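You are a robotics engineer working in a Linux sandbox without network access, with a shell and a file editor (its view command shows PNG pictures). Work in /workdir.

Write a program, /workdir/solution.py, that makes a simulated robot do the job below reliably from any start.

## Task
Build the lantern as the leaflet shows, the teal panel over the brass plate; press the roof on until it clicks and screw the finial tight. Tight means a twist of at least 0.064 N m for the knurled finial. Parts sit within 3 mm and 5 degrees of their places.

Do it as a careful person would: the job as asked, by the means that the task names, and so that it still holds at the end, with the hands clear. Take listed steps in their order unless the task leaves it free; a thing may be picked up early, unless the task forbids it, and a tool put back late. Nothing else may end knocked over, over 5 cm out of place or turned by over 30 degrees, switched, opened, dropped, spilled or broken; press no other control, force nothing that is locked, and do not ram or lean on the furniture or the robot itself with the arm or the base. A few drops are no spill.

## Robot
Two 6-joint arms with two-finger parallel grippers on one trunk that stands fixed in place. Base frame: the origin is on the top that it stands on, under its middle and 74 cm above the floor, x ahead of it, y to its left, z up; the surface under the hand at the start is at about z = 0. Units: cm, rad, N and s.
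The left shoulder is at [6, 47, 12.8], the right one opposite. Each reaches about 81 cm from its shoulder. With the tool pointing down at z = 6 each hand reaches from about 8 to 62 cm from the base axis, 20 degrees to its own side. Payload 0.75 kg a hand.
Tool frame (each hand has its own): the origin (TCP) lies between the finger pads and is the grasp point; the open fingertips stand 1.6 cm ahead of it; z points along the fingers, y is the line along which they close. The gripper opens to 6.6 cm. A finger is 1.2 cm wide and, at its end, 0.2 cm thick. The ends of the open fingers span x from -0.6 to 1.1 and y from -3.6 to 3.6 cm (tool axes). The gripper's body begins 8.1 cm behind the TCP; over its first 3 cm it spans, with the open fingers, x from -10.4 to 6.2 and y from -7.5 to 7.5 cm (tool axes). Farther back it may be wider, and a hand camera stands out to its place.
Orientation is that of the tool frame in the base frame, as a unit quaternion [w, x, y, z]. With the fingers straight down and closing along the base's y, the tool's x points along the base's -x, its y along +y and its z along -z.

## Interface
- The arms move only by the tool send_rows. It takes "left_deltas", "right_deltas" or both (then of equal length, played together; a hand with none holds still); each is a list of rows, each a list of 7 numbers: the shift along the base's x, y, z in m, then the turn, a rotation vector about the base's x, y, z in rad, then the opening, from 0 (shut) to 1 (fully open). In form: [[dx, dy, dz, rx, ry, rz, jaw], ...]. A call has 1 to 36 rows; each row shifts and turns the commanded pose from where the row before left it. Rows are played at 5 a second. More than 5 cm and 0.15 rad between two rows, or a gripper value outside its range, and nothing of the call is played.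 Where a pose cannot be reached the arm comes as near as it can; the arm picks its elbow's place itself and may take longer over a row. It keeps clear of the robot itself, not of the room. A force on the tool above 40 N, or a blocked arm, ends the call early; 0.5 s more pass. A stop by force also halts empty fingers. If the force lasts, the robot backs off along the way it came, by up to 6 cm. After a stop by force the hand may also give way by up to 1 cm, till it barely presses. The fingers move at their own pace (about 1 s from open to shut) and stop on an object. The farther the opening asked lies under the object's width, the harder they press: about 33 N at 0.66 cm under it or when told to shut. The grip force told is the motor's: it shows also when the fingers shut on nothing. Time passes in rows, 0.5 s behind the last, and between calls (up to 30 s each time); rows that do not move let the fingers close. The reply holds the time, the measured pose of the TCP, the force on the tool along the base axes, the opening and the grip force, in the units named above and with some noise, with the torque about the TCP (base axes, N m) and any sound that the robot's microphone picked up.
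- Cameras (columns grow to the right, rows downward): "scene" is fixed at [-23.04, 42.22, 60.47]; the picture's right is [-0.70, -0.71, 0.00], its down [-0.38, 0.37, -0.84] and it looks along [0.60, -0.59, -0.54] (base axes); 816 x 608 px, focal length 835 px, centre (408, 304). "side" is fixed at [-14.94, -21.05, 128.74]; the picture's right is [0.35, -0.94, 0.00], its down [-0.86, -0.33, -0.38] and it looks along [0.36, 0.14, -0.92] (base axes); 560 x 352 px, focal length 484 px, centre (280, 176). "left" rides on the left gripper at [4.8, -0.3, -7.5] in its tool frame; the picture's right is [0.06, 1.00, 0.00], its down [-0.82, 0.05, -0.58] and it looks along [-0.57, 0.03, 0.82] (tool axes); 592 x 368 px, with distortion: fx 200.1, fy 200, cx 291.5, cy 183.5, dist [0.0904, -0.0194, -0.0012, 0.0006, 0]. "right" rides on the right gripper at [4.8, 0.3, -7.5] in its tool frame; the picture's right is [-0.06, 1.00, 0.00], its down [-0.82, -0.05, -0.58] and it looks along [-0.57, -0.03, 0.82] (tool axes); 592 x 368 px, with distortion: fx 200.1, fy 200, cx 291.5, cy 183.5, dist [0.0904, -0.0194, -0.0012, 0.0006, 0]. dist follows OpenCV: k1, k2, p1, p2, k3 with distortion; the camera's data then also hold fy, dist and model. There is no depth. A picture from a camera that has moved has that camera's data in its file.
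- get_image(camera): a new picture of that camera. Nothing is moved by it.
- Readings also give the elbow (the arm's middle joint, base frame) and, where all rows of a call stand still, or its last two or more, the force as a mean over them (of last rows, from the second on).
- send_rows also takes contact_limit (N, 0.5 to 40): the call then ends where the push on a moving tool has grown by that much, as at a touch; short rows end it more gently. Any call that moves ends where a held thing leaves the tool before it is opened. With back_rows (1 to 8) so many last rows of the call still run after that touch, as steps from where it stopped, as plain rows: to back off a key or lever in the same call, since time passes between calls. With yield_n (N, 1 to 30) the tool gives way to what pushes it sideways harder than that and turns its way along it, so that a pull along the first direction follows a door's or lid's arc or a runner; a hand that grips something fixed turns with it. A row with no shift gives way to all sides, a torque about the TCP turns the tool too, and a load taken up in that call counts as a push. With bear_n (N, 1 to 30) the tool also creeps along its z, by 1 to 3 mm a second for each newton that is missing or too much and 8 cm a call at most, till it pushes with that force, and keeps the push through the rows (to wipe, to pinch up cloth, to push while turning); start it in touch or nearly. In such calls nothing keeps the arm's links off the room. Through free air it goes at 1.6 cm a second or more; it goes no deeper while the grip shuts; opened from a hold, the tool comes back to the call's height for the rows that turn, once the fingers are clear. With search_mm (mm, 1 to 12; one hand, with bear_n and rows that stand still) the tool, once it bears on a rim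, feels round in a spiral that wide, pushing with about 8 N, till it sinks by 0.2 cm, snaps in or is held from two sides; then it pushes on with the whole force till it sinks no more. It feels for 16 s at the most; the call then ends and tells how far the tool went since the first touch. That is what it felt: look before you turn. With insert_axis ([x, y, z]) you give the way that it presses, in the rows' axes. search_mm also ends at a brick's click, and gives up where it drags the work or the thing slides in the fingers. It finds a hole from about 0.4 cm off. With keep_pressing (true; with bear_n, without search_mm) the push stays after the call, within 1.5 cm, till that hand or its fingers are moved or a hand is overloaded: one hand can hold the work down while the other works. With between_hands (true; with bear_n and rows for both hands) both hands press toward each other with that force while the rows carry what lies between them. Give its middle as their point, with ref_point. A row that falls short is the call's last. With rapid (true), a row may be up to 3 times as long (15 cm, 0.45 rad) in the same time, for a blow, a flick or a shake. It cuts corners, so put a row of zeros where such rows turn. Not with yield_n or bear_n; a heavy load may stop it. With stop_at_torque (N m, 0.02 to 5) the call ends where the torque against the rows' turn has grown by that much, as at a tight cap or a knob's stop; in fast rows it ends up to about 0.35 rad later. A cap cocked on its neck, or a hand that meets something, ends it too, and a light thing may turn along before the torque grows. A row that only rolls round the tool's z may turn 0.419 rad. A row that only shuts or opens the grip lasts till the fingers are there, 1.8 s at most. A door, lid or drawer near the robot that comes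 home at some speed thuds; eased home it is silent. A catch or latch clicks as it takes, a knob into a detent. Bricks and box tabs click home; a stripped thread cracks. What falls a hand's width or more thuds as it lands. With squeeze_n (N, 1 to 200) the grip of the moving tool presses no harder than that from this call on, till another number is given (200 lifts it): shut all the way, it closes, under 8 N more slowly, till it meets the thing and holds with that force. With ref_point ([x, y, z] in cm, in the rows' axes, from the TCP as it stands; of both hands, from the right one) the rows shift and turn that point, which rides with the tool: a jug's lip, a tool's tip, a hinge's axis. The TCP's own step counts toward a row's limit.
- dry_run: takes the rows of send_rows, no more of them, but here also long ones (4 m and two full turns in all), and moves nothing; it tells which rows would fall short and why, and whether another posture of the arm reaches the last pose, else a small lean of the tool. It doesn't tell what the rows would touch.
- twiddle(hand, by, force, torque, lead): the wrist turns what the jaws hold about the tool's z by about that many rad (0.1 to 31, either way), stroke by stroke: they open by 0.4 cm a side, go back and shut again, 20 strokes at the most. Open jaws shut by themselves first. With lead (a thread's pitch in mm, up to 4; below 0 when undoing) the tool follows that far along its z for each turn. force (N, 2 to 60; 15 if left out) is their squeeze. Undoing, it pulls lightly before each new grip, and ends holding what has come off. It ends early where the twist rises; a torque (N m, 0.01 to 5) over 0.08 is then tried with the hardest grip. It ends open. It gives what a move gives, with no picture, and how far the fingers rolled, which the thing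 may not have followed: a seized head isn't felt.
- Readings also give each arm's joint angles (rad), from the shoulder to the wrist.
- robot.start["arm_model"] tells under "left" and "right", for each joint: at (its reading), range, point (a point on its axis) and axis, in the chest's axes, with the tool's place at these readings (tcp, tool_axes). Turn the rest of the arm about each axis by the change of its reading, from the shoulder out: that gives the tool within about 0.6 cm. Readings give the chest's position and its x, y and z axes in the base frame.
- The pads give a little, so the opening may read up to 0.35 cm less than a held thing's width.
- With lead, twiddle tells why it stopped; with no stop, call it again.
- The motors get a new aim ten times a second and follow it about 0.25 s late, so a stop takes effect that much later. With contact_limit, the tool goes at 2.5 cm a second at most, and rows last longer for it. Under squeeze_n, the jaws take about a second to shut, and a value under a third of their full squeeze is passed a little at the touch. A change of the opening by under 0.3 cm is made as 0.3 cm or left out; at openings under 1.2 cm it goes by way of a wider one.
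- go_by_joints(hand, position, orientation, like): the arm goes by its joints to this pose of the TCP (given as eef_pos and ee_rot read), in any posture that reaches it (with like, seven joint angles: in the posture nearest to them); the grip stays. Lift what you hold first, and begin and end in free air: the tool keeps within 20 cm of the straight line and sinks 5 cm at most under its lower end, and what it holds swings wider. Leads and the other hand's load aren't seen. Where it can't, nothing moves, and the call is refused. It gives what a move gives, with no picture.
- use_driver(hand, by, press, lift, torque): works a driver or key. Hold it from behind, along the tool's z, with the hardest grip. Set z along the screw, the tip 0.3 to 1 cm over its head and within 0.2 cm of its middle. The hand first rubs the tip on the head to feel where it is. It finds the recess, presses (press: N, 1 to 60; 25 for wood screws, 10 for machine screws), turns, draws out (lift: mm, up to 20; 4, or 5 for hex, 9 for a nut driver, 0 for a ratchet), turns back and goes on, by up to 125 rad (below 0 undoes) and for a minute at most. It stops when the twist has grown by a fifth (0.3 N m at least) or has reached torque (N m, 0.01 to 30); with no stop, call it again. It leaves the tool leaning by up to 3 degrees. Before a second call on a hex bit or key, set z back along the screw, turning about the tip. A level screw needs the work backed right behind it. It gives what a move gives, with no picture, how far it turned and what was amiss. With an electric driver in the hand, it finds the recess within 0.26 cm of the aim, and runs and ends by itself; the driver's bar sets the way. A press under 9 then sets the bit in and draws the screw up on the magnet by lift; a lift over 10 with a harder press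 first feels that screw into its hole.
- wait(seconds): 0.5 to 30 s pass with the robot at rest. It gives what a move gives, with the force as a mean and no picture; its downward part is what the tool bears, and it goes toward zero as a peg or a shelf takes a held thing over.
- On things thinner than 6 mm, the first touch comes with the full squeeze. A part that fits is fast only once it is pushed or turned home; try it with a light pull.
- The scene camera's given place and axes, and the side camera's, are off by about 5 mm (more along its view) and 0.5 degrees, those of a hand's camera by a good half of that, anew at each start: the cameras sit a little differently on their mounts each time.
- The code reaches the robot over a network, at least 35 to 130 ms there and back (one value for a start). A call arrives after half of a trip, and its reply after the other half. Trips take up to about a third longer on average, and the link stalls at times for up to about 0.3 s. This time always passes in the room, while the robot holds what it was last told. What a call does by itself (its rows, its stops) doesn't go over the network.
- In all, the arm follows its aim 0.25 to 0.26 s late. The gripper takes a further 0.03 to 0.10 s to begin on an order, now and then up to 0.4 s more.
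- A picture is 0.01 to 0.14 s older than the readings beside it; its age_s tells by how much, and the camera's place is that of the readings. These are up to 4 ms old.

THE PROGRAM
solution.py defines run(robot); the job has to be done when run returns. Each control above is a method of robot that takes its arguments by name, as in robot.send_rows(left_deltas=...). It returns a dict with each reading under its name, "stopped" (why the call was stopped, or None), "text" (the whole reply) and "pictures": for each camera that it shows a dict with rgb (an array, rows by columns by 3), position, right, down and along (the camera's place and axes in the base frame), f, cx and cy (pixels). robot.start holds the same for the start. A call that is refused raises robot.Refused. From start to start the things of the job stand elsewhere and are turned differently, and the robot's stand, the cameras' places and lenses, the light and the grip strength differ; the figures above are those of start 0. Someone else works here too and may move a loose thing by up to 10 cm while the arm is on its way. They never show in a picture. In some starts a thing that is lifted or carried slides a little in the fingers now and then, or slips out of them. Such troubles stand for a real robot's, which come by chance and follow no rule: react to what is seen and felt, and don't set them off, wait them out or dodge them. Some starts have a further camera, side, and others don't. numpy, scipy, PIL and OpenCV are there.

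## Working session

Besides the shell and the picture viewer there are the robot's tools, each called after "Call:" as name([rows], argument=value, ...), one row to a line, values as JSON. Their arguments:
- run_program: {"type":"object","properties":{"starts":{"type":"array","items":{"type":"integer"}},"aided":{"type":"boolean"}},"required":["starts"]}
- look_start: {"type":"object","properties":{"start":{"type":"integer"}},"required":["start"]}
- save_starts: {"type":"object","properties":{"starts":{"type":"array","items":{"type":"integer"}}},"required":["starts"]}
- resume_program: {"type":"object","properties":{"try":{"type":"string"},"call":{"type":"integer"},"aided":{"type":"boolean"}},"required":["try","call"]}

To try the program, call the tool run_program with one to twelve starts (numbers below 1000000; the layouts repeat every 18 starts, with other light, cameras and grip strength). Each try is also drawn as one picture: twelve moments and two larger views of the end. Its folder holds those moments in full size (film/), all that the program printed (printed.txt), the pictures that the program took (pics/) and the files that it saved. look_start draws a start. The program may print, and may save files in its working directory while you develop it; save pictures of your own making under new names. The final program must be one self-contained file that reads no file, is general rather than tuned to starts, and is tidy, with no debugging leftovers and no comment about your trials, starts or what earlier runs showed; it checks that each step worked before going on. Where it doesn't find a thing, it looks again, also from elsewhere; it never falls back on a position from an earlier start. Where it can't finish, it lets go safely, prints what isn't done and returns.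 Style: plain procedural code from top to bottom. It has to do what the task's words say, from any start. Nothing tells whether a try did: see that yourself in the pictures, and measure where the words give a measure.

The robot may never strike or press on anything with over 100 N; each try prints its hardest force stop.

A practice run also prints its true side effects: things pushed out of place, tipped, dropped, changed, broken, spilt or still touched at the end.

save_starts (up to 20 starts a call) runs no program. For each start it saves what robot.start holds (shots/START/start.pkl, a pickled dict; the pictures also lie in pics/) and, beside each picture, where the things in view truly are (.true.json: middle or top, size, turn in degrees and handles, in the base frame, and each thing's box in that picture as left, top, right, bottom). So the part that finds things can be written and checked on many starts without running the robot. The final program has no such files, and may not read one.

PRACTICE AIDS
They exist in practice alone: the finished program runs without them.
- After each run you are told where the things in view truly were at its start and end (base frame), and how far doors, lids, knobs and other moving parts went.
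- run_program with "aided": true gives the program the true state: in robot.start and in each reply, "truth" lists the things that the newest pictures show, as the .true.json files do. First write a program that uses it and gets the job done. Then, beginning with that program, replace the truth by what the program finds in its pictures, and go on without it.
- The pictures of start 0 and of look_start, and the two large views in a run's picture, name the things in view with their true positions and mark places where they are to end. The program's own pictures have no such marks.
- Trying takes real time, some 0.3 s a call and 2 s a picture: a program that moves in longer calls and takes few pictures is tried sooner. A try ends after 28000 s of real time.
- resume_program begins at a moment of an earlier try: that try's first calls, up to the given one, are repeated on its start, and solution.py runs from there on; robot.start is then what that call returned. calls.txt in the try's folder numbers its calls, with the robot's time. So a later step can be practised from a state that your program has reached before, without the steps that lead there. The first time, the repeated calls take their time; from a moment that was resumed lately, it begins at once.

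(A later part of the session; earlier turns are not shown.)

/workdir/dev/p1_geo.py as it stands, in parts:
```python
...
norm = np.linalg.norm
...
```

Call:
run_program(starts=[1,2,3,4,5,6,7,8], aided=true)

```text
start 1: the program ran to its end; ended at 99 s after 68 calls; force stops 0; side effects: none; picture: runs/009_start1/film.png
truly, at the start (base frame, cm): lantern frame middle [29.9, -2.0, 4.8], turned -14.0 degrees; teal lantern panel middle [36.4, 24.1, 4.5], turned -95.0 degrees; pink lantern panel middle [26.2, 25.0, 4.5], turned -95.0 degrees; brown lantern panel middle [41.1, 23.7, 4.5], turned -95.0 degrees; gold lantern panel middle [31.2, 24.5, 4.5], turned -95.0 degrees; battery candle middle [28.9, -18.4, 3.9], turned -87.0 degrees; lantern roof middle [39.2, -24.9, 3.2], turned -87.0 degrees; knurled finial middle [28.8, -27.4, 2.1], turned -87.0 degrees; panel tray middle [33.8, 24.3, 0.9], turned -95.0 degrees; lantern tray middle [34.7, -24.1, 0.6], turned -87.0 degrees; fretwork lantern leaflet middle [60.5, -0.8, 13.3], turned -92.0 degrees; pink t-shirt middle [31.5, 50.7, 2.2], its own corners (two of the hem, then the upper outer ends) [[33.8, 45.6, 0.3], [30.9, 51.1, 0.2], [37.7, 53.9, 0.1], [20.0, 46.3, 0.2]], the middle of its top edge [28.0, 55.2, 0.2], 22% lying open
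truly, at the end (base frame, cm): lantern frame middle [29.9, -2.0, 4.8], turned -14.0 degrees; teal lantern panel middle [36.4, 24.1, 4.5], turned -95.0 degrees; pink lantern panel middle [26.2, 25.0, 4.5], turned -95.0 degrees; brown lantern panel middle [41.1, 23.7, 4.5], turned -95.0 degrees; gold lantern panel middle [31.2, 24.5, 4.5], turned -95.0 degrees; battery candle middle [28.9, -18.4, 3.9], turned -87.0 degrees; lantern roof middle [39.2, -24.9, 3.2], turned -87.0 degrees; knurled finial middle [28.8, -27.4, 2.1], turned -87.0 degrees; lantern tray middle [34.7, -24.1, 0.6], turned -87.0 degrees; panel tray middle [33.8, 24.3, 0.9], turned -95.0 degrees; pink t-shirt middle [31.5, 50.7, 2.2], its own corners (two of the hem, then the upper outer ends) [[33.8, 45.6, 0.3], [30.9, 51.1, 0.2], [37.7, 53.9, 0.1], [20.0, 46.3, 0.2]], the middle of its top edge [28.0, 55.2, 0.2], 22% lying open; fretwork lantern leaflet middle [60.5, -0.8, 13.3], turned -92.0 degrees
real 58 s, cpu 2 s

start 2: the program ran to its end; ended at 105 s after 68 calls; force stops 0; side effects: none; picture: runs/009_start2/film.png
truly, at the start (base frame, cm): lantern frame middle [28.4, -5.2, 4.8], turned -155.0 degrees; teal lantern panel middle [38.3, 19.7, 4.5], turned -90.0 degrees; pink lantern panel middle [28.0, 19.7, 4.5], turned -90.0 degrees; brown lantern panel middle [43.0, 19.8, 4.5], turned -90.0 degrees; gold lantern panel middle [33.0, 19.7, 4.5], turned -90.0 degrees; battery candle middle [28.2, -29.1, 3.9], turned -85.0 degrees; lantern roof middle [38.8, -35.1, 3.2], turned -85.0 degrees; knurled finial middle [28.6, -38.1, 2.1], turned -85.0 degrees; panel tray middle [35.6, 19.7, 0.9], turned -90.0 degrees; fretwork lantern leaflet middle [59.6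, -10.2, 13.3], turned -90.0 degrees; lantern tray middle [34.3, -34.6, 0.6], turned -85.0 degrees; pink t-shirt middle [31.5, 45.7, 2.2], its own corners (two of the hem, then the upper outer ends) [[33.8, 40.6, 0.3], [30.9, 46.1, 0.2], [37.7, 48.9, 0.1], [20.0, 41.3, 0.2]], the middle of its top edge [28.0, 50.2, 0.2], 22% lying open
truly, at the end (base frame, cm): lantern frame middle [28.1, -13.6, 4.8], turned -156.0 degrees; teal lantern panel middle [38.3, 19.7, 4.5], turned -90.0 degrees; pink lantern panel middle [28.0, 19.7, 4.5], turned -90.0 degrees; brown lantern panel middle [43.0, 19.8, 4.5], turned -90.0 degrees; gold lantern panel middle [33.0, 19.7, 4.5], turned -90.0 degrees; battery candle middle [28.2, -29.1, 3.9], turned -85.0 degrees; lantern roof middle [38.8, -35.1, 3.2], turned -85.0 degrees; knurled finial middle [28.6, -38.1, 2.1], turned -85.0 degrees; lantern tray middle [34.3, -34.6, 0.6], turned -85.0 degrees; pink t-shirt middle [31.5, 45.7, 2.2], its own corners (two of the hem, then the upper outer ends) [[33.8, 40.6, 0.3], [30.9, 46.1, 0.2], [37.7, 48.9, 0.1], [20.0, 41.3, 0.2]], the middle of its top edge [28.0, 50.2, 0.2], 22% lying open; panel tray middle [35.6, 19.7, 0.9], turned -90.0 degrees; fretwork lantern leaflet middle [59.6, -10.2, 13.3], turned -90.0 degrees
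real 57 s, cpu 3 s

start 3: the program ran to its end; ended at 102 s after 68 calls; force stops 0; side effects: none; picture: runs/009_start3/film.png
truly, at the start (base frame, cm): lantern frame middle [32.4, 1.4, 4.8], turned 88.0 degrees; teal lantern panel middle [37.1, 24.1, 4.5], turned -92.0 degrees; pink lantern panel middle [26.8, 24.5, 4.5], turned -92.0 degrees; brown lantern panel middle [41.8, 23.9, 4.5], turned -92.0 degrees; gold lantern panel middle [31.8, 24.3, 4.5], turned -92.0 degrees; battery candle middle [30.0, -17.1, 3.9], turned -91.0 degrees; lantern roof middle [39.9, -24.3, 3.2], turned -91.0 degrees; knurled finial middle [29.3, -26.1, 2.1], turned -91.0 degrees; panel tray middle [34.5, 24.2, 0.9], turned -92.0 degrees; lantern tray middle [35.4, -23.2, 0.6], turned -91.0 degrees; fretwork lantern leaflet middle [61.1, 14.3, 13.3], turned -91.0 degrees; pink t-shirt middle [31.5, 60.7, 2.2], its own corners (two of the hem, then the upper outer ends) [[33.8, 55.6, 0.3], [30.9, 61.1, 0.2], [37.7, 63.9, 0.1], [20.0, 56.3, 0.2]], the middle of its top edge [28.0, 65.2, 0.2], 22% lying open
truly, at the end (base frame, cm): lantern frame middle [32.4, 1.4, 4.8], turned 88.0 degrees; teal lantern panel middle [37.1, 24.1, 4.5], turned -92.0 degrees; pink lantern panel middle [26.8, 24.5, 4.5], turned -92.0 degrees; brown lantern panel middle [41.8, 23.9, 4.5], turned -92.0 degrees; gold lantern panel middle [31.8, 24.3, 4.5], turned -92.0 degrees; battery candle middle [30.0, -17.1, 3.9], turned -91.0 degrees; lantern roof middle [39.9, -24.3, 3.2], turned -91.0 degrees; knurled finial middle [29.3, -26.1, 2.1], turned -91.0 degrees; lantern tray middle [35.4, -23.2, 0.6], turned -91.0 degrees; panel tray middle [34.5, 24.2, 0.9],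 turned -92.0 degrees; pink t-shirt middle [31.5, 60.7, 2.2], its own corners (two of the hem, then the upper outer ends) [[33.8, 55.6, 0.3], [30.9, 61.1, 0.2], [37.7, 63.9, 0.1], [20.0, 56.3, 0.2]], the middle of its top edge [28.0, 65.2, 0.2], 22% lying open
real 61 s, cpu 3 s

start 4: the program ran to its end; ended at 101 s after 68 calls; force stops 0; side effects: none; picture: runs/009_start4/film.png
truly, at the start (base frame, cm): lantern frame middle [26.0, 0.7, 4.8], turned 66.0 degrees; teal lantern panel middle [37.9, 23.0, 4.5], turned -91.0 degrees; pink lantern panel middle [27.6, 23.1, 4.5], turned -91.0 degrees; brown lantern panel middle [42.6, 22.9, 4.5], turned -91.0 degrees; gold lantern panel middle [32.6, 23.0, 4.5], turned -91.0 degrees; battery candle middle [28.6, -21.1, 3.9], turned -84.0 degrees; lantern roof middle [39.2, -27.1, 3.2], turned -84.0 degrees; knurled finial middle [28.9, -30.1, 2.1], turned -84.0 degrees; lantern tray middle [34.6, -26.6, 0.6], turned -84.0 degrees; panel tray middle [35.3, 23.0, 0.9], turned -91.0 degrees; fretwork lantern leaflet middle [61.6, -5.0, 13.3], turned -90.0 degrees; pink t-shirt middle [31.5, 50.7, 2.2], its own corners (two of the hem, then the upper outer ends) [[33.8, 45.7, 0.3], [30.9, 51.1, 0.2], [37.7, 54.0, 0.1], [20.0, 46.3, 0.2]], the middle of its top edge [28.0, 55.2, 0.2], 22% lying open
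truly, at the end (base frame, cm): lantern frame middle [26.0, 0.7, 4.8], turned 66.0 degrees; teal lantern panel middle [37.9, 23.0, 4.5], turned -91.0 degrees; pink lantern panel middle [27.6, 23.1, 4.5], turned -91.0 degrees; brown lantern panel middle [42.6, 22.9, 4.5], turned -91.0 degrees; gold lantern panel middle [32.6, 23.0, 4.5], turned -91.0 degrees; battery candle middle [28.6, -21.1, 3.9], turned -84.0 degrees; lantern roof middle [39.2, -27.1, 3.2], turned -84.0 degrees; knurled finial middle [28.9, -30.1, 2.1], turned -84.0 degrees; lantern tray middle [34.6, -26.6, 0.6], turned -84.0 degrees; pink t-shirt middle [31.5, 50.7, 2.2], its own corners (two of the hem, then the upper outer ends) [[33.8, 45.7, 0.3], [30.9, 51.1, 0.2], [37.7, 54.0, 0.1], [20.0, 46.3, 0.2]], the middle of its top edge [28.0, 55.2, 0.2], 22% lying open; panel tray middle [35.3, 23.0, 0.9], turned -91.0 degrees; fretwork lantern leaflet middle [61.6, -5.0, 13.3], turned -90.0 degrees
real 60 s, cpu 3 s

start 5: the program ran to its end; ended at 103 s after 68 calls; force stops 0; side effects: none; picture: runs/009_start5/film.png
truly, at the start (base frame, cm): lantern frame middle [30.5, 0.4, 4.8], turned -15.0 degrees; teal lantern panel middle [36.2, 24.4, 4.5], turned -98.0 degrees; pink lantern panel middle [26.0, 25.9, 4.5], turned -98.0 degrees; brown lantern panel middle [40.9, 23.7, 4.5], turned -98.0 degrees; gold lantern panel middle [31.0, 25.1, 4.5], turned -98.0 degrees; battery candle middle [27.4, -17.6, 3.9], turned -80.0 degrees; lantern roof middle [38.4, -22.8, 3.2], turned -80.0 degrees; knurled finial middle [28.4, -26.5, 2.1], turned -80.0 degrees; lantern tray middle [33.8, -22.6, 0.6], turned -80.0 degrees; fretwork lantern leaflet middle [60.7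, -2.4, 13.3], turned -87.0 degrees; panel tray middle [33.6, 24.7, 0.9], turned -98.0 degrees; pink t-shirt middle [31.5, 50.7, 2.2], its own corners (two of the hem, then the upper outer ends) [[33.8, 45.7, 0.3], [30.9, 51.1, 0.2], [37.7, 54.0, 0.1], [20.0, 46.3, 0.2]], the middle of its top edge [28.0, 55.2, 0.2], 22% lying open
truly, at the end (base frame, cm): lantern frame middle [30.5, 0.4, 4.8], turned -15.0 degrees; teal lantern panel middle [36.2, 24.4, 4.5], turned -98.0 degrees; pink lantern panel middle [26.0, 25.9, 4.5], turned -98.0 degrees; brown lantern panel middle [40.9, 23.7, 4.5], turned -98.0 degrees; gold lantern panel middle [31.0, 25.1, 4.5], turned -98.0 degrees; battery candle middle [27.4, -17.6, 3.9], turned -80.0 degrees; lantern roof middle [38.4, -22.8, 3.2], turned -80.0 degrees; knurled finial middle [28.4, -26.5, 2.1], turned -80.0 degrees; lantern tray middle [33.8, -22.6, 0.6], turned -80.0 degrees; panel tray middle [33.6, 24.7, 0.9], turned -98.0 degrees; pink t-shirt middle [31.5, 50.7, 2.2], its own corners (two of the hem, then the upper outer ends) [[33.8, 45.7, 0.3], [30.9, 51.1, 0.2], [37.7, 54.0, 0.1], [20.0, 46.3, 0.2]], the middle of its top edge [28.0, 55.2, 0.2], 22% lying open; fretwork lantern leaflet middle [60.7, -2.4, 13.3], turned -87.0 degrees
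real 61 s, cpu 3 s

start 6: the program ran to its end; ended at 99 s after 66 calls; force stops 0; side effects: none; picture: runs/009_start6/film.png
truly, at the start (base frame, cm): lantern frame middle [34.2, -6.3, 4.8], turned 104.0 degrees; teal lantern panel middle [36.4, 19.2, 4.5], turned -95.0 degrees; pink lantern panel middle [26.1, 20.1, 4.5], turned -95.0 degrees; brown lantern panel middle [41.0, 18.8, 4.5], turned -95.0 degrees; gold lantern panel middle [31.1, 19.6, 4.5], turned -95.0 degrees; battery candle middle [27.0, -26.2, 3.9], turned -86.0 degrees; lantern roof middle [37.5, -32.4, 3.2], turned -86.0 degrees; knurled finial middle [27.2, -35.2, 2.1], turned -86.0 degrees; panel tray middle [33.7, 19.4, 0.9], turned -95.0 degrees; lantern tray middle [33.0, -31.7, 0.6], turned -86.0 degrees; fretwork lantern leaflet middle [60.0, -9.3, 13.3], turned -89.0 degrees; pink t-shirt middle [31.5, 45.7, 2.2], its own corners (two of the hem, then the upper outer ends) [[33.8, 40.7, 0.3], [30.9, 46.1, 0.2], [37.7, 49.0, 0.1], [20.0, 41.3, 0.2]], the middle of its top edge [28.0, 50.2, 0.2], 22% lying open
truly, at the end (base frame, cm): lantern frame middle [34.2, -6.3, 4.8], turned 104.0 degrees; teal lantern panel middle [36.4, 19.2, 4.5], turned -95.0 degrees; pink lantern panel middle [26.1, 20.1, 4.5], turned -95.0 degrees; brown lantern panel middle [41.0, 18.8, 4.5], turned -95.0 degrees; gold lantern panel middle [31.1, 19.6, 4.5], turned -95.0 degrees; battery candle middle [27.0, -26.2, 3.9], turned -86.0 degrees; lantern roof middle [37.5, -32.4, 3.2], turned -86.0 degrees; knurled finial middle [27.2, -35.2, 2.1], turned -86.0 degrees; lantern tray middle [33.0, -31.7, 0.6], turned -86.0 degrees; pink t-shirt middle [31.5, 45.7, 2.2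], its own corners (two of the hem, then the upper outer ends) [[33.8, 40.7, 0.3], [30.9, 46.1, 0.2], [37.7, 49.0, 0.1], [20.0, 41.3, 0.2]], the middle of its top edge [28.0, 50.2, 0.2], 22% lying open; panel tray middle [33.7, 19.4, 0.9], turned -95.0 degrees; fretwork lantern leaflet middle [60.0, -9.3, 13.3], turned -89.0 degrees
real 57 s, cpu 3 s

start 7: the program ran to its end; ended at 105 s after 68 calls; force stops 0; side effects: none; picture: runs/009_start7/film.png
truly, at the start (base frame, cm): lantern frame middle [26.7, 2.6, 4.8], turned -37.0 degrees; teal lantern panel middle [36.9, 27.4, 4.5], turned -86.0 degrees; pink lantern panel middle [26.7, 26.6, 4.5], turned -86.0 degrees; brown lantern panel middle [41.6, 27.7, 4.5], turned -86.0 degrees; gold lantern panel middle [31.7, 26.9, 4.5], turned -86.0 degrees; battery candle middle [28.6, -16.1, 3.9], turned -94.0 degrees; lantern roof middle [38.1, -23.8, 3.2], turned -94.0 degrees; knurled finial middle [27.4, -25.0, 2.1], turned -94.0 degrees; panel tray middle [34.3, 27.1, 0.9], turned -86.0 degrees; lantern tray middle [33.6, -22.4, 0.6], turned -94.0 degrees; fretwork lantern leaflet middle [60.3, 5.6, 13.3], turned -88.0 degrees; pink t-shirt middle [31.5, 60.7, 2.2], its own corners (two of the hem, then the upper outer ends) [[33.8, 55.7, 0.3], [30.9, 61.1, 0.2], [37.7, 64.0, 0.1], [20.0, 56.3, 0.2]], the middle of its top edge [28.0, 65.2, 0.2], 22% lying open
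truly, at the end (base frame, cm): lantern frame middle [26.7, 2.6, 4.8], turned -37.0 degrees; teal lantern panel middle [36.9, 27.4, 4.5], turned -86.0 degrees; pink lantern panel middle [26.7, 26.6, 4.5], turned -86.0 degrees; brown lantern panel middle [41.6, 27.7, 4.5], turned -86.0 degrees; gold lantern panel middle [31.7, 26.9, 4.5], turned -86.0 degrees; battery candle middle [28.6, -16.1, 3.9], turned -94.0 degrees; lantern roof middle [38.1, -23.8, 3.2], turned -94.0 degrees; knurled finial middle [27.4, -25.0, 2.1], turned -94.0 degrees; lantern tray middle [33.6, -22.4, 0.6], turned -94.0 degrees; panel tray middle [34.3, 27.1, 0.9], turned -86.0 degrees; pink t-shirt middle [31.5, 60.7, 2.2], its own corners (two of the hem, then the upper outer ends) [[33.8, 55.7, 0.3], [30.9, 61.1, 0.2], [37.7, 64.0, 0.1], [20.0, 56.3, 0.2]], the middle of its top edge [28.0, 65.2, 0.2], 22% lying open; fretwork lantern leaflet middle [60.3, 5.6, 13.3], turned -88.0 degrees
real 58 s, cpu 2 s

start 8: the program ran to its end; ended at 106 s after 66 calls; force stops 0; side effects: none; picture: runs/009_start8/film.png
truly, at the start (base frame, cm): lantern frame middle [34.1, 4.1, 4.8], turned 127.0 degrees; teal lantern panel middle [37.0, 30.0, 4.5], turned -89.0 degrees; pink lantern panel middle [26.7, 29.9, 4.5], turned -89.0 degrees; brown lantern panel middle [41.7, 30.0, 4.5], turned -89.0 degrees; gold lantern panel middle [31.7, 29.9, 4.5], turned -89.0 degrees; battery candle middle [27.3, -18.0, 3.9], turned -80.0 degrees; lantern roof middle [38.4, -23.3, 3.2], turned -80.0 degrees; knurled finial middle [28.3, -27.0, 2.1], turned -80.0 degrees; panel tray middle [34.4, 29.9, 0.9], turned -89.0 degrees; lantern tray middle [33.8, -23.0, 0.6],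 turned -80.0 degrees; fretwork lantern leaflet middle [60.5, 3.1, 13.3], turned -93.0 degrees; pink t-shirt middle [31.5, 60.7, 2.2], its own corners (two of the hem, then the upper outer ends) [[33.8, 55.7, 0.3], [30.9, 61.1, 0.2], [37.7, 64.0, 0.1], [20.0, 56.3, 0.2]], the middle of its top edge [28.0, 65.2, 0.2], 22% lying open
truly, at the end (base frame, cm): lantern frame middle [34.1, 4.1, 4.8], turned 127.0 degrees; teal lantern panel middle [37.0, 30.0, 4.5], turned -89.0 degrees; pink lantern panel middle [26.7, 29.9, 4.5], turned -89.0 degrees; brown lantern panel middle [41.7, 30.0, 4.5], turned -89.0 degrees; gold lantern panel middle [31.7, 29.9, 4.5], turned -89.0 degrees; battery candle middle [27.3, -18.0, 3.9], turned -80.0 degrees; lantern roof middle [38.4, -23.3, 3.2], turned -80.0 degrees; knurled finial middle [24.4, -21.9, 2.1], turned -82.0 degrees; lantern tray middle [33.8, -23.0, 0.6], turned -80.0 degrees; panel tray middle [34.4, 29.9, 0.9], turned -89.0 degrees; pink t-shirt middle [31.5, 60.7, 2.2], its own corners (two of the hem, then the upper outer ends) [[33.8, 55.7, 0.3], [30.9, 61.1, 0.2], [37.7, 64.0, 0.1], [20.0, 56.3, 0.2]], the middle of its top edge [28.0, 65.2, 0.2], 22% lying open; fretwork lantern leaflet middle [60.5, 3.1, 13.3], turned -93.0 degrees
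real 60 s, cpu 3 s
```

```bash
cd /workdir; cat > dev/lg.py <<'EOF'
# helpers to load practice logs
import pickle,glob,sys,types,numpy as np,cv2
np.set_printoptions(precision=2,suppress=True,linewidth=220)
def rundir(n,s=None):
    if n<0: return sorted(glob.glob('/workdir/runs/*'))[n]
    return sorted(glob.glob('/workdir/runs/%03d_start%s'%(n,'*' if s is None else s)))[0]
def load(n,s=None):
    L=pickle.load(open(rundir(n,s)+'/log.pkl','rb'));last=L[0]['r']
    for e in L:
        if e['kind']=='get_image':
            for c,p in e['r']['pictures'].items(): p['rgb']=cv2.imdecode(p['rgb'],-1); e['c']=c; e['p']=p
            e['reading']=last
        elif 'r' in e and 't' in e['r']: last=e['r']
    return L
class Fake:
    def __init__(s,start): s.start=start
def src(*names):
    return ''.join(open('/workdir/dev/'+n).read() for n in names)
def grid(ims,cols,out):
    h=max(i.shape[0] for i in ims);w=max(i.shape[1] for i in ims)
    M=np.zeros((h*((len(ims)+cols-1)//cols),w*cols,3),np.uint8)
    for k,i in enumerate(ims): M[k//cols*h:k//cols*h+i.shape[0],k%cols*w:k%cols*w+i.shape[1]]=i if i.ndim==3 else i[...,None]
    cv2.imwrite(out,M[...,::-1])
EOF
cat > tmp/d1.py <<'EOF'
import sys;sys.path.insert(0,'dev')
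from lg import *
ims=[]
for s in range(1,9):
    L=[e for e in load(9,s) if e['kind']=='get_image']
    for e in L[-3:]: ims.append(cv2.resize(e['p']['rgb'][20:190,200:400],None,fx=1.5,fy=1.5,interpolation=cv2.INTER_CUBIC))
grid(ims,6,'tmp/a.png')
EOF
python tmp/d1.py
```

```text
(no output)
```

View /workdir/tmp/a.png

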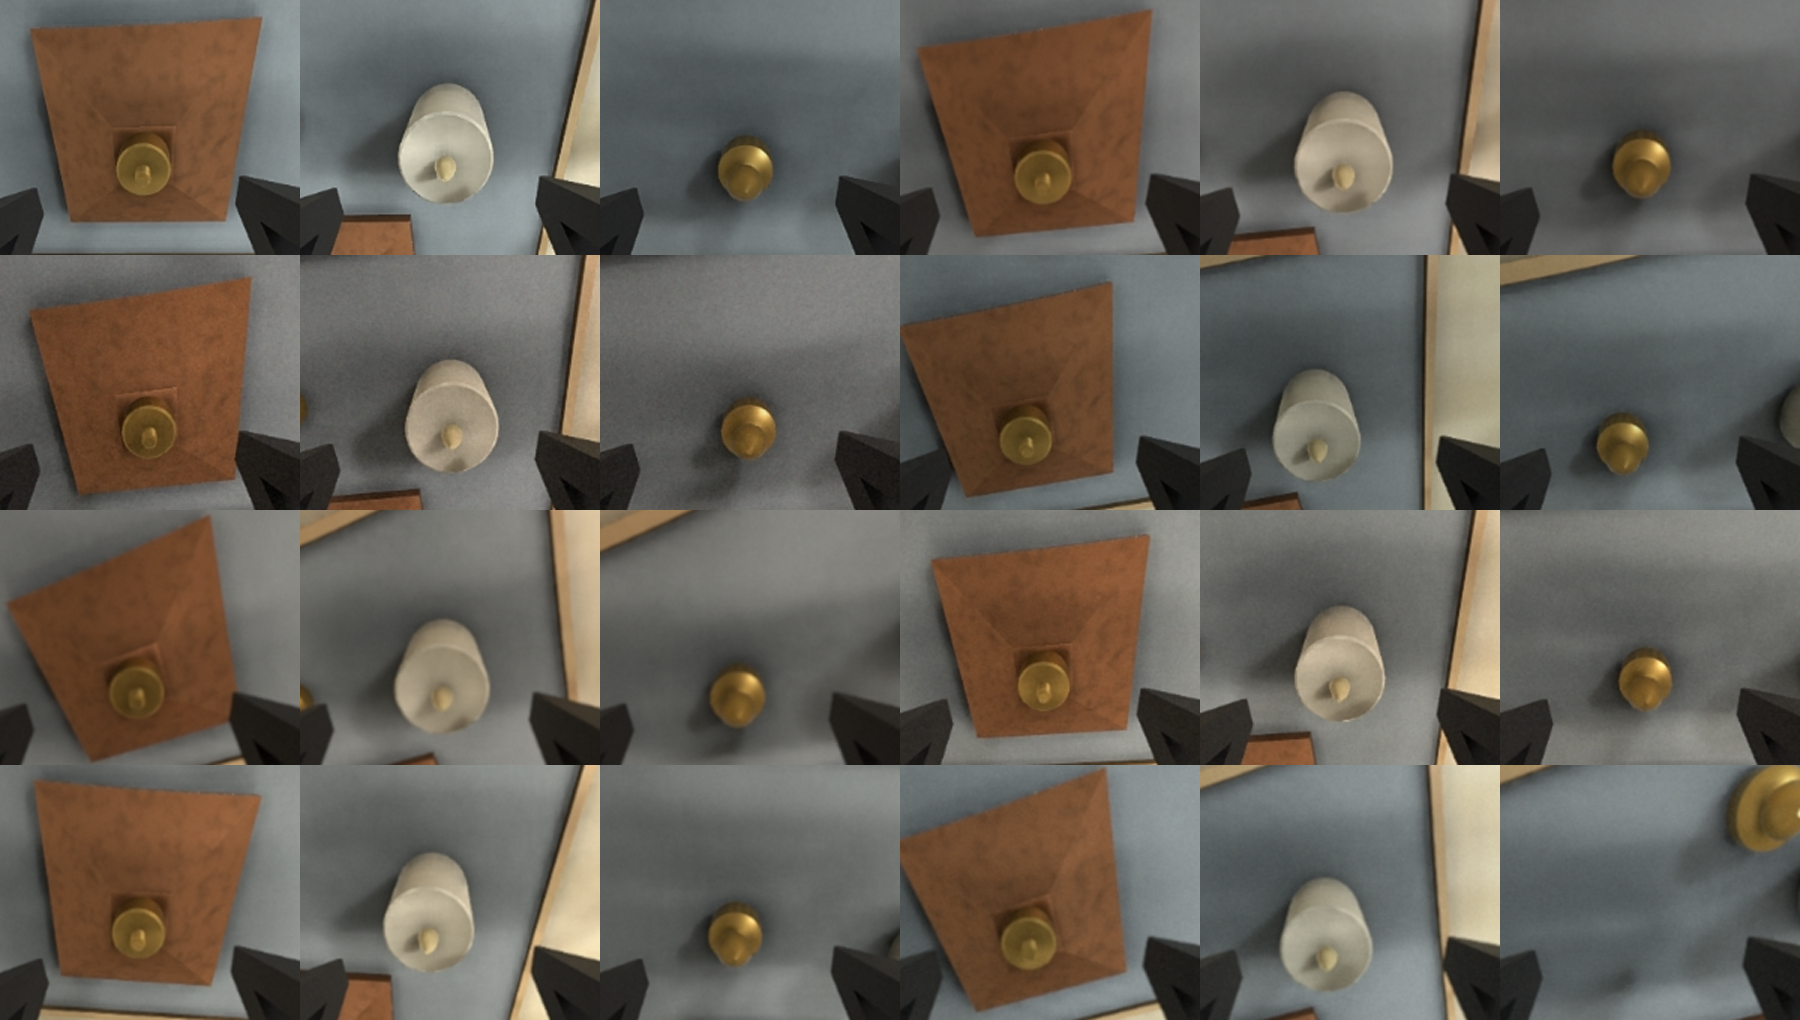

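```bash
cd /workdir; cat > tmp/d2.py <<'EOF'
import sys;sys.path.insert(0,'dev')
from lg import *
import json
out=[]
for nm,k in(('finial',7),('roof',3),('candle',4)):
    C=[]
    for s in range(18):
        T=json.load(open(f'shots/{s}/pics/000_scene.true.json'));T=T if isinstance(T,list) else T['things']
        c=json.load(open(f'shots/{s}/pics/000_scene.json'))
        for t in T:
            if nm in t['name'] and 'box' in t:
                b=t['box'];d=np.array(t['centre'])-c['position'];C.append(((b[3]-b[1])*(1+d[2]/np.linalg.norm(d)),s,b))
    for _,s,b in sorted(C)[::-1][:5]:
        im=cv2.imread(f'shots/{s}/pics/000_scene.png')[...,::-1]
        cx,cy=(b[0]+b[2])//2,(b[1]+b[3])//2;r=int(max(b[2]-b[0],b[3]-b[1])*0.6)
        out.append(cv2.resize(im[max(0,cy-r):cy+r,max(0,cx-r):cx+r],(300,300),interpolation=cv2.INTER_CUBIC))
grid(out,5,'tmp/a.png')
EOF
python tmp/d2.py
```

```text
(no output)
```

View /workdir/tmp/a.png

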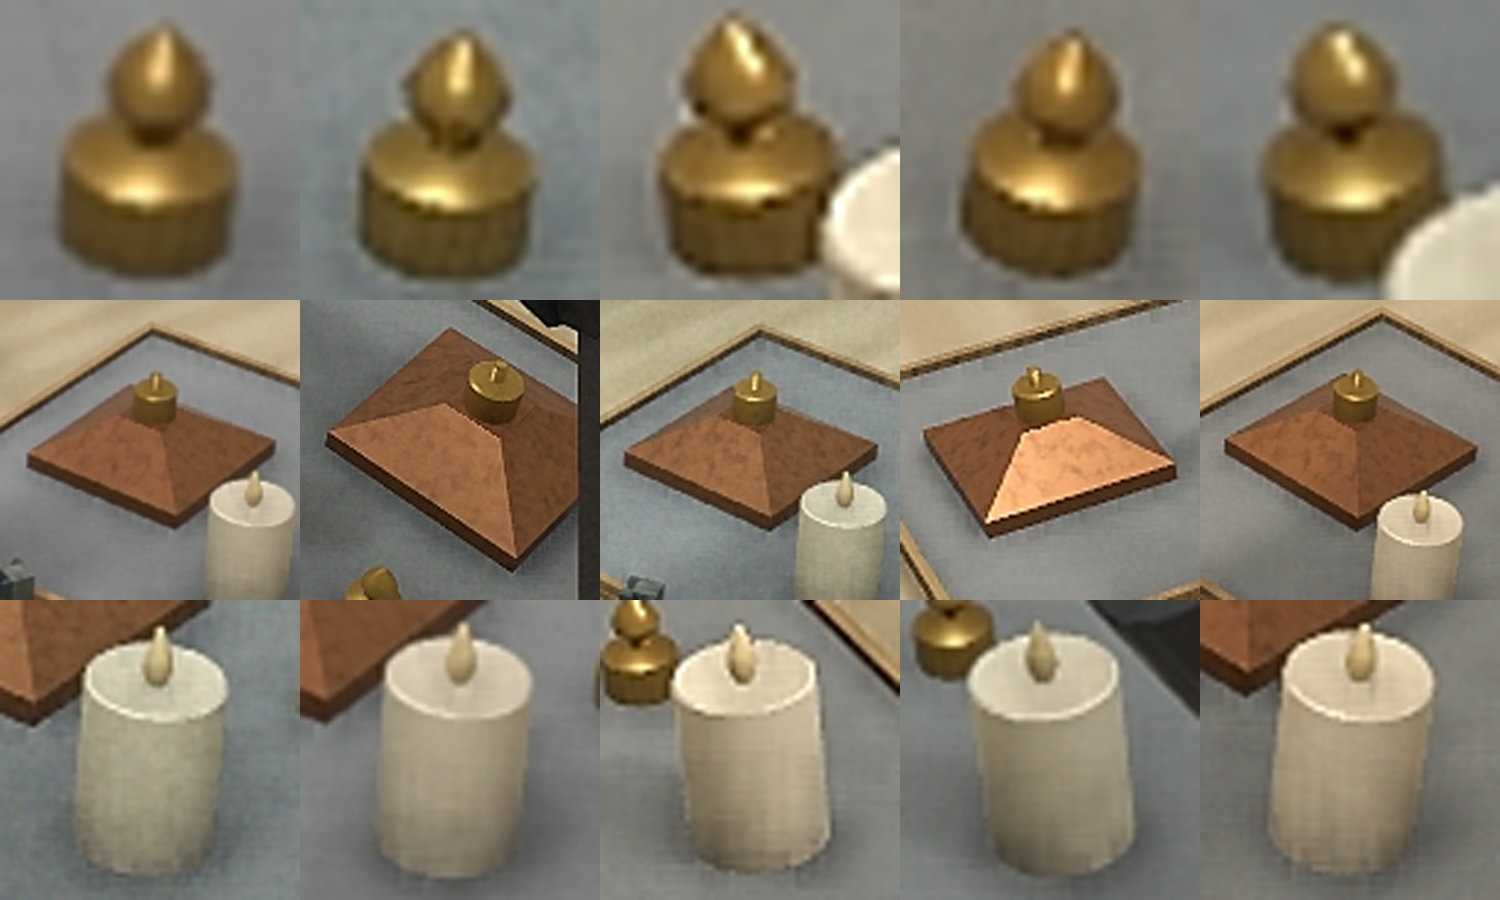

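```bash
cd /workdir; cat > tmp/d3.py <<'EOF'
import sys;sys.path.insert(0,'dev')
from lg import *
ims=[]
for s in (3,6):
    L=[e for e in load(9,s) if e['kind']=='get_image' and e['c']=='right']
    for e in L[2:5]: ims.append(cv2.resize((255*(e['p']['rgb'][20:240,190:400]/255.)**0.6).astype(np.uint8),None,fx=2.6,fy=2.6,interpolation=cv2.INTER_CUBIC))
grid(ims,3,'tmp/a.png')
EOF
python tmp/d3.py
```

```text
(no output)
```

View /workdir/tmp/a.png

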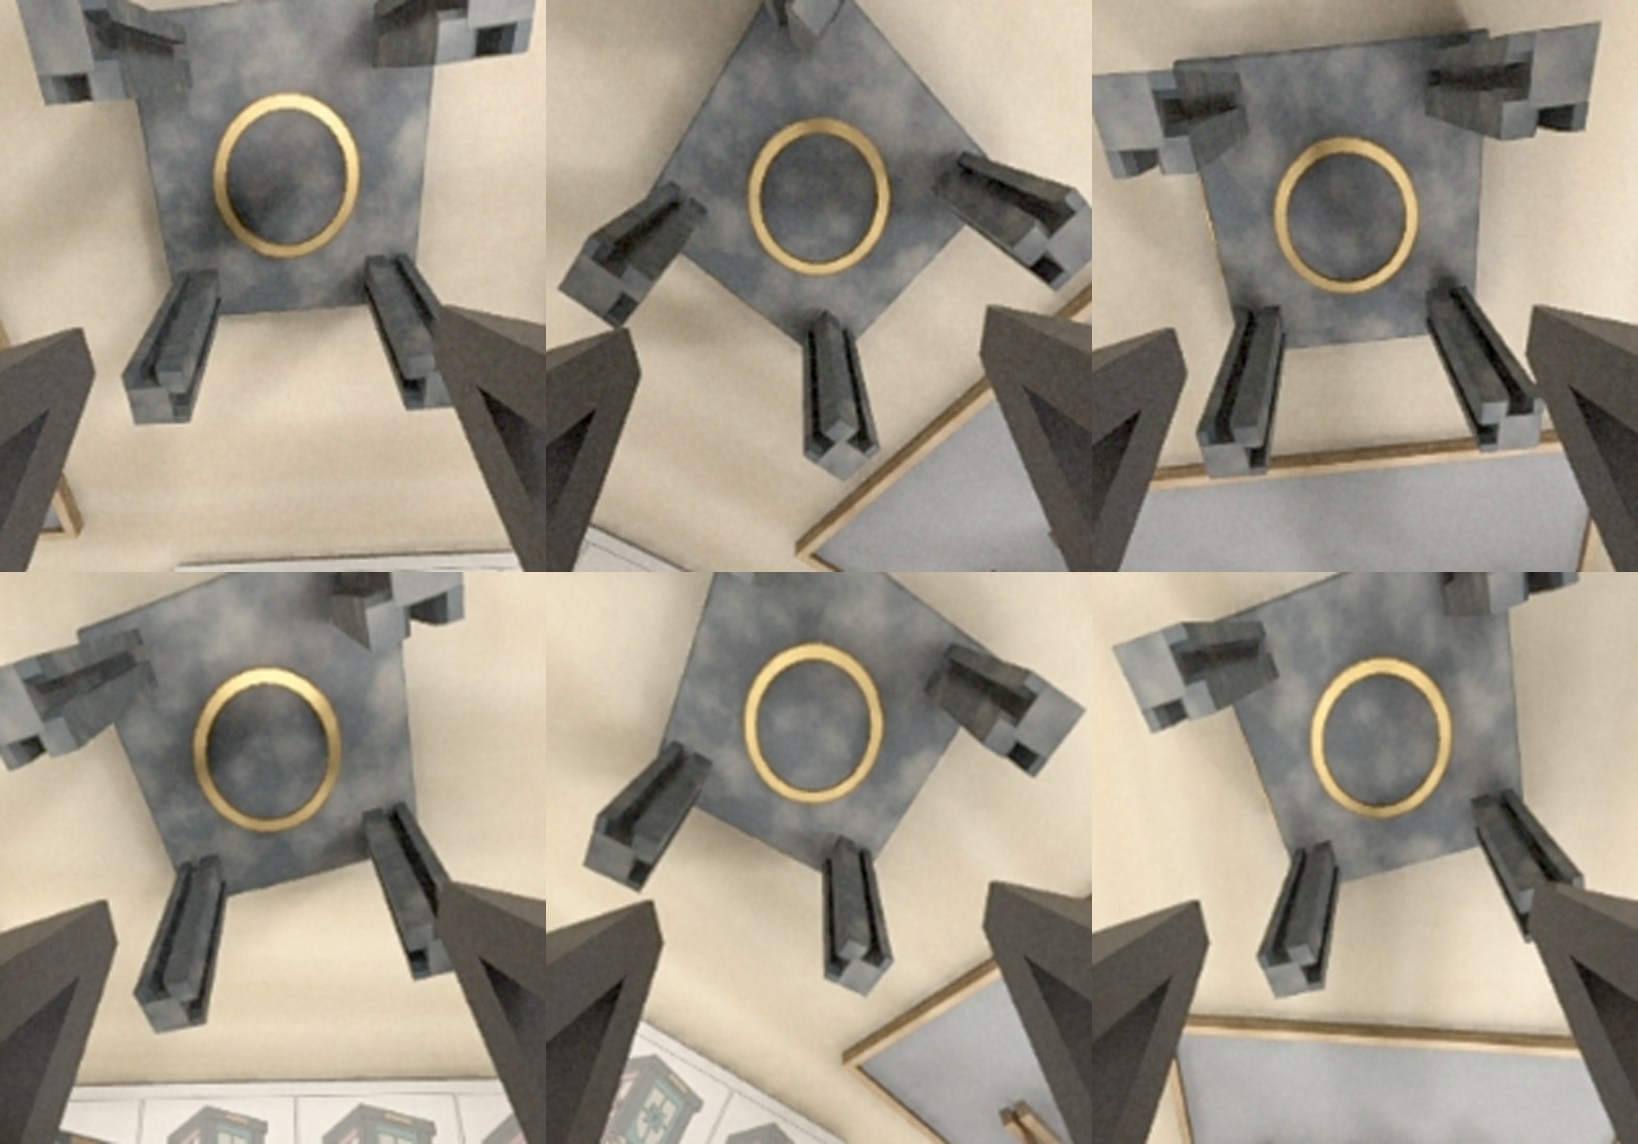

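```bash
cd /workdir; cat > tmp/d4.py <<'EOF'
import sys;sys.path.insert(0,'dev')
from lg import *
def feat(rgb):
    l=np.log(cv2.GaussianBlur(rgb.astype(np.float32),(0,0),1.0)+4); return np.dstack([l[...,0]-l[...,1],l[...,2]-l[...,1],l[...,1]])
for s in range(1,9):
    L=[e for e in load(9,s) if e['kind']=='get_image']
    for h in('left','right'):
        R=[]
        for e in L:
            if e['c']!=h: continue
            F=feat(e['p']['rgb'])
            fi=np.median(np.vstack([F[300:360,10:100].reshape(-1,3),F[300:360,490:580].reshape(-1,3)]),0)
            A=F[:150].reshape(-1,3);A=A[(A[:,2]>np.log(120))&(A[:,1]<-0.18)&(A[:,0]<0.3)]
            R.append(np.r_[fi,np.median(A,0),np.median(A,0)-fi,np.percentile(F[...,2],98)])
        R=np.array(R);print(s,h[0],R.mean(0),R.std(0))
EOF
python tmp/d4.py
```

```text
1 l [ 0.07 -0.12  3.29  0.09 -0.21  5.08  0.02 -0.09  1.79  5.22] [0.01 0.02 0.07 0.   0.   0.07 0.01 0.02 0.07 0.05]
1 r [ 0.01 -0.07  3.5   0.06 -0.2   5.14  0.05 -0.13  1.64  5.43] [0.01 0.02 0.08 0.   0.01 0.08 0.01 0.02 0.12 0.05]
2 l [-0.01 -0.05  3.45  0.1  -0.24  4.95  0.11 -0.19  1.5   5.35] [0.01 0.02 0.11 0.03 0.03 0.05 0.03 0.03 0.08 0.05]
2 r [ 0.06 -0.08  3.6   0.1  -0.2   5.14  0.04 -0.12  1.53  5.37] [0.01 0.02 0.09 0.   0.01 0.08 0.01 0.02 0.12 0.04]
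3 l [ 0.02 -0.11  3.47  0.07 -0.2   5.14  0.04 -0.1   1.67  5.32] [0.01 0.01 0.08 0.   0.   0.12 0.01 0.01 0.09 0.06]
3 r [ 0.08 -0.11  3.48  0.11 -0.21  5.09  0.03 -0.1   1.62  5.35] [0.01 0.02 0.08 0.   0.01 0.07 0.01 0.02 0.09 0.05]
4 l [ 0.06 -0.1   3.58  0.09 -0.19  5.28  0.03 -0.1   1.7   5.43] [0.01 0.02 0.08 0.   0.   0.06 0.01 0.02 0.09 0.03]
4 r [ 0.01 -0.09  3.34  0.05 -0.2   5.08  0.05 -0.11  1.74  5.28] [0.01 0.02 0.07 0.   0.01 0.06 0.01 0.02 0.09 0.04]
5 l [ 0.07 -0.11  3.25  0.11 -0.21  5.14  0.04 -0.1   1.89  5.29] [0.01 0.01 0.09 0.   0.   0.09 0.01 0.01 0.09 0.07]
5 r [ 0.09 -0.14  3.44  0.11 -0.22  5.15  0.03 -0.08  1.71  5.35] [0.01 0.02 0.05 0.   0.01 0.08 0.01 0.02 0.07 0.05]
6 l [ 0.15 -0.15  3.4   0.15 -0.24  5.18  0.01 -0.08  1.78  5.3 ] [0.01 0.02 0.09 0.   0.01 0.08 0.01 0.02 0.05 0.07]
6 r [ 0.09 -0.13  3.53  0.11 -0.22  5.25  0.02 -0.09  1.72  5.44] [0.01 0.02 0.03 0.   0.01 0.05 0.01 0.02 0.07 0.02]
7 l [ 0.06 -0.14  3.45  0.09 -0.23  5.18  0.03 -0.09  1.73  5.32] [0.01 0.02 0.12 0.   0.   0.07 0.01 0.02 0.08 0.08]
7 r [ 0.06 -0.12  3.59  0.09 -0.21  5.26  0.03 -0.09  1.67  5.46] [0.01 0.02 0.06 0.   0.01 0.07 0.01 0.02 0.07 0.04]
8 l [ 0.04 -0.09  3.47  0.08 -0.2   5.18  0.04 -0.11  1.71  5.34] [0.01 0.02 0.1  0.   0.   0.09 0.01 0.02 0.05 0.07]
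8 r [ 0.   -0.07  3.51  0.06 -0.2   5.11  0.05 -0.13  1.6   5.38] [0.01 0.01 0.06 0.   0.01 0.09 0.01 0.01 0.1  0.03]
```

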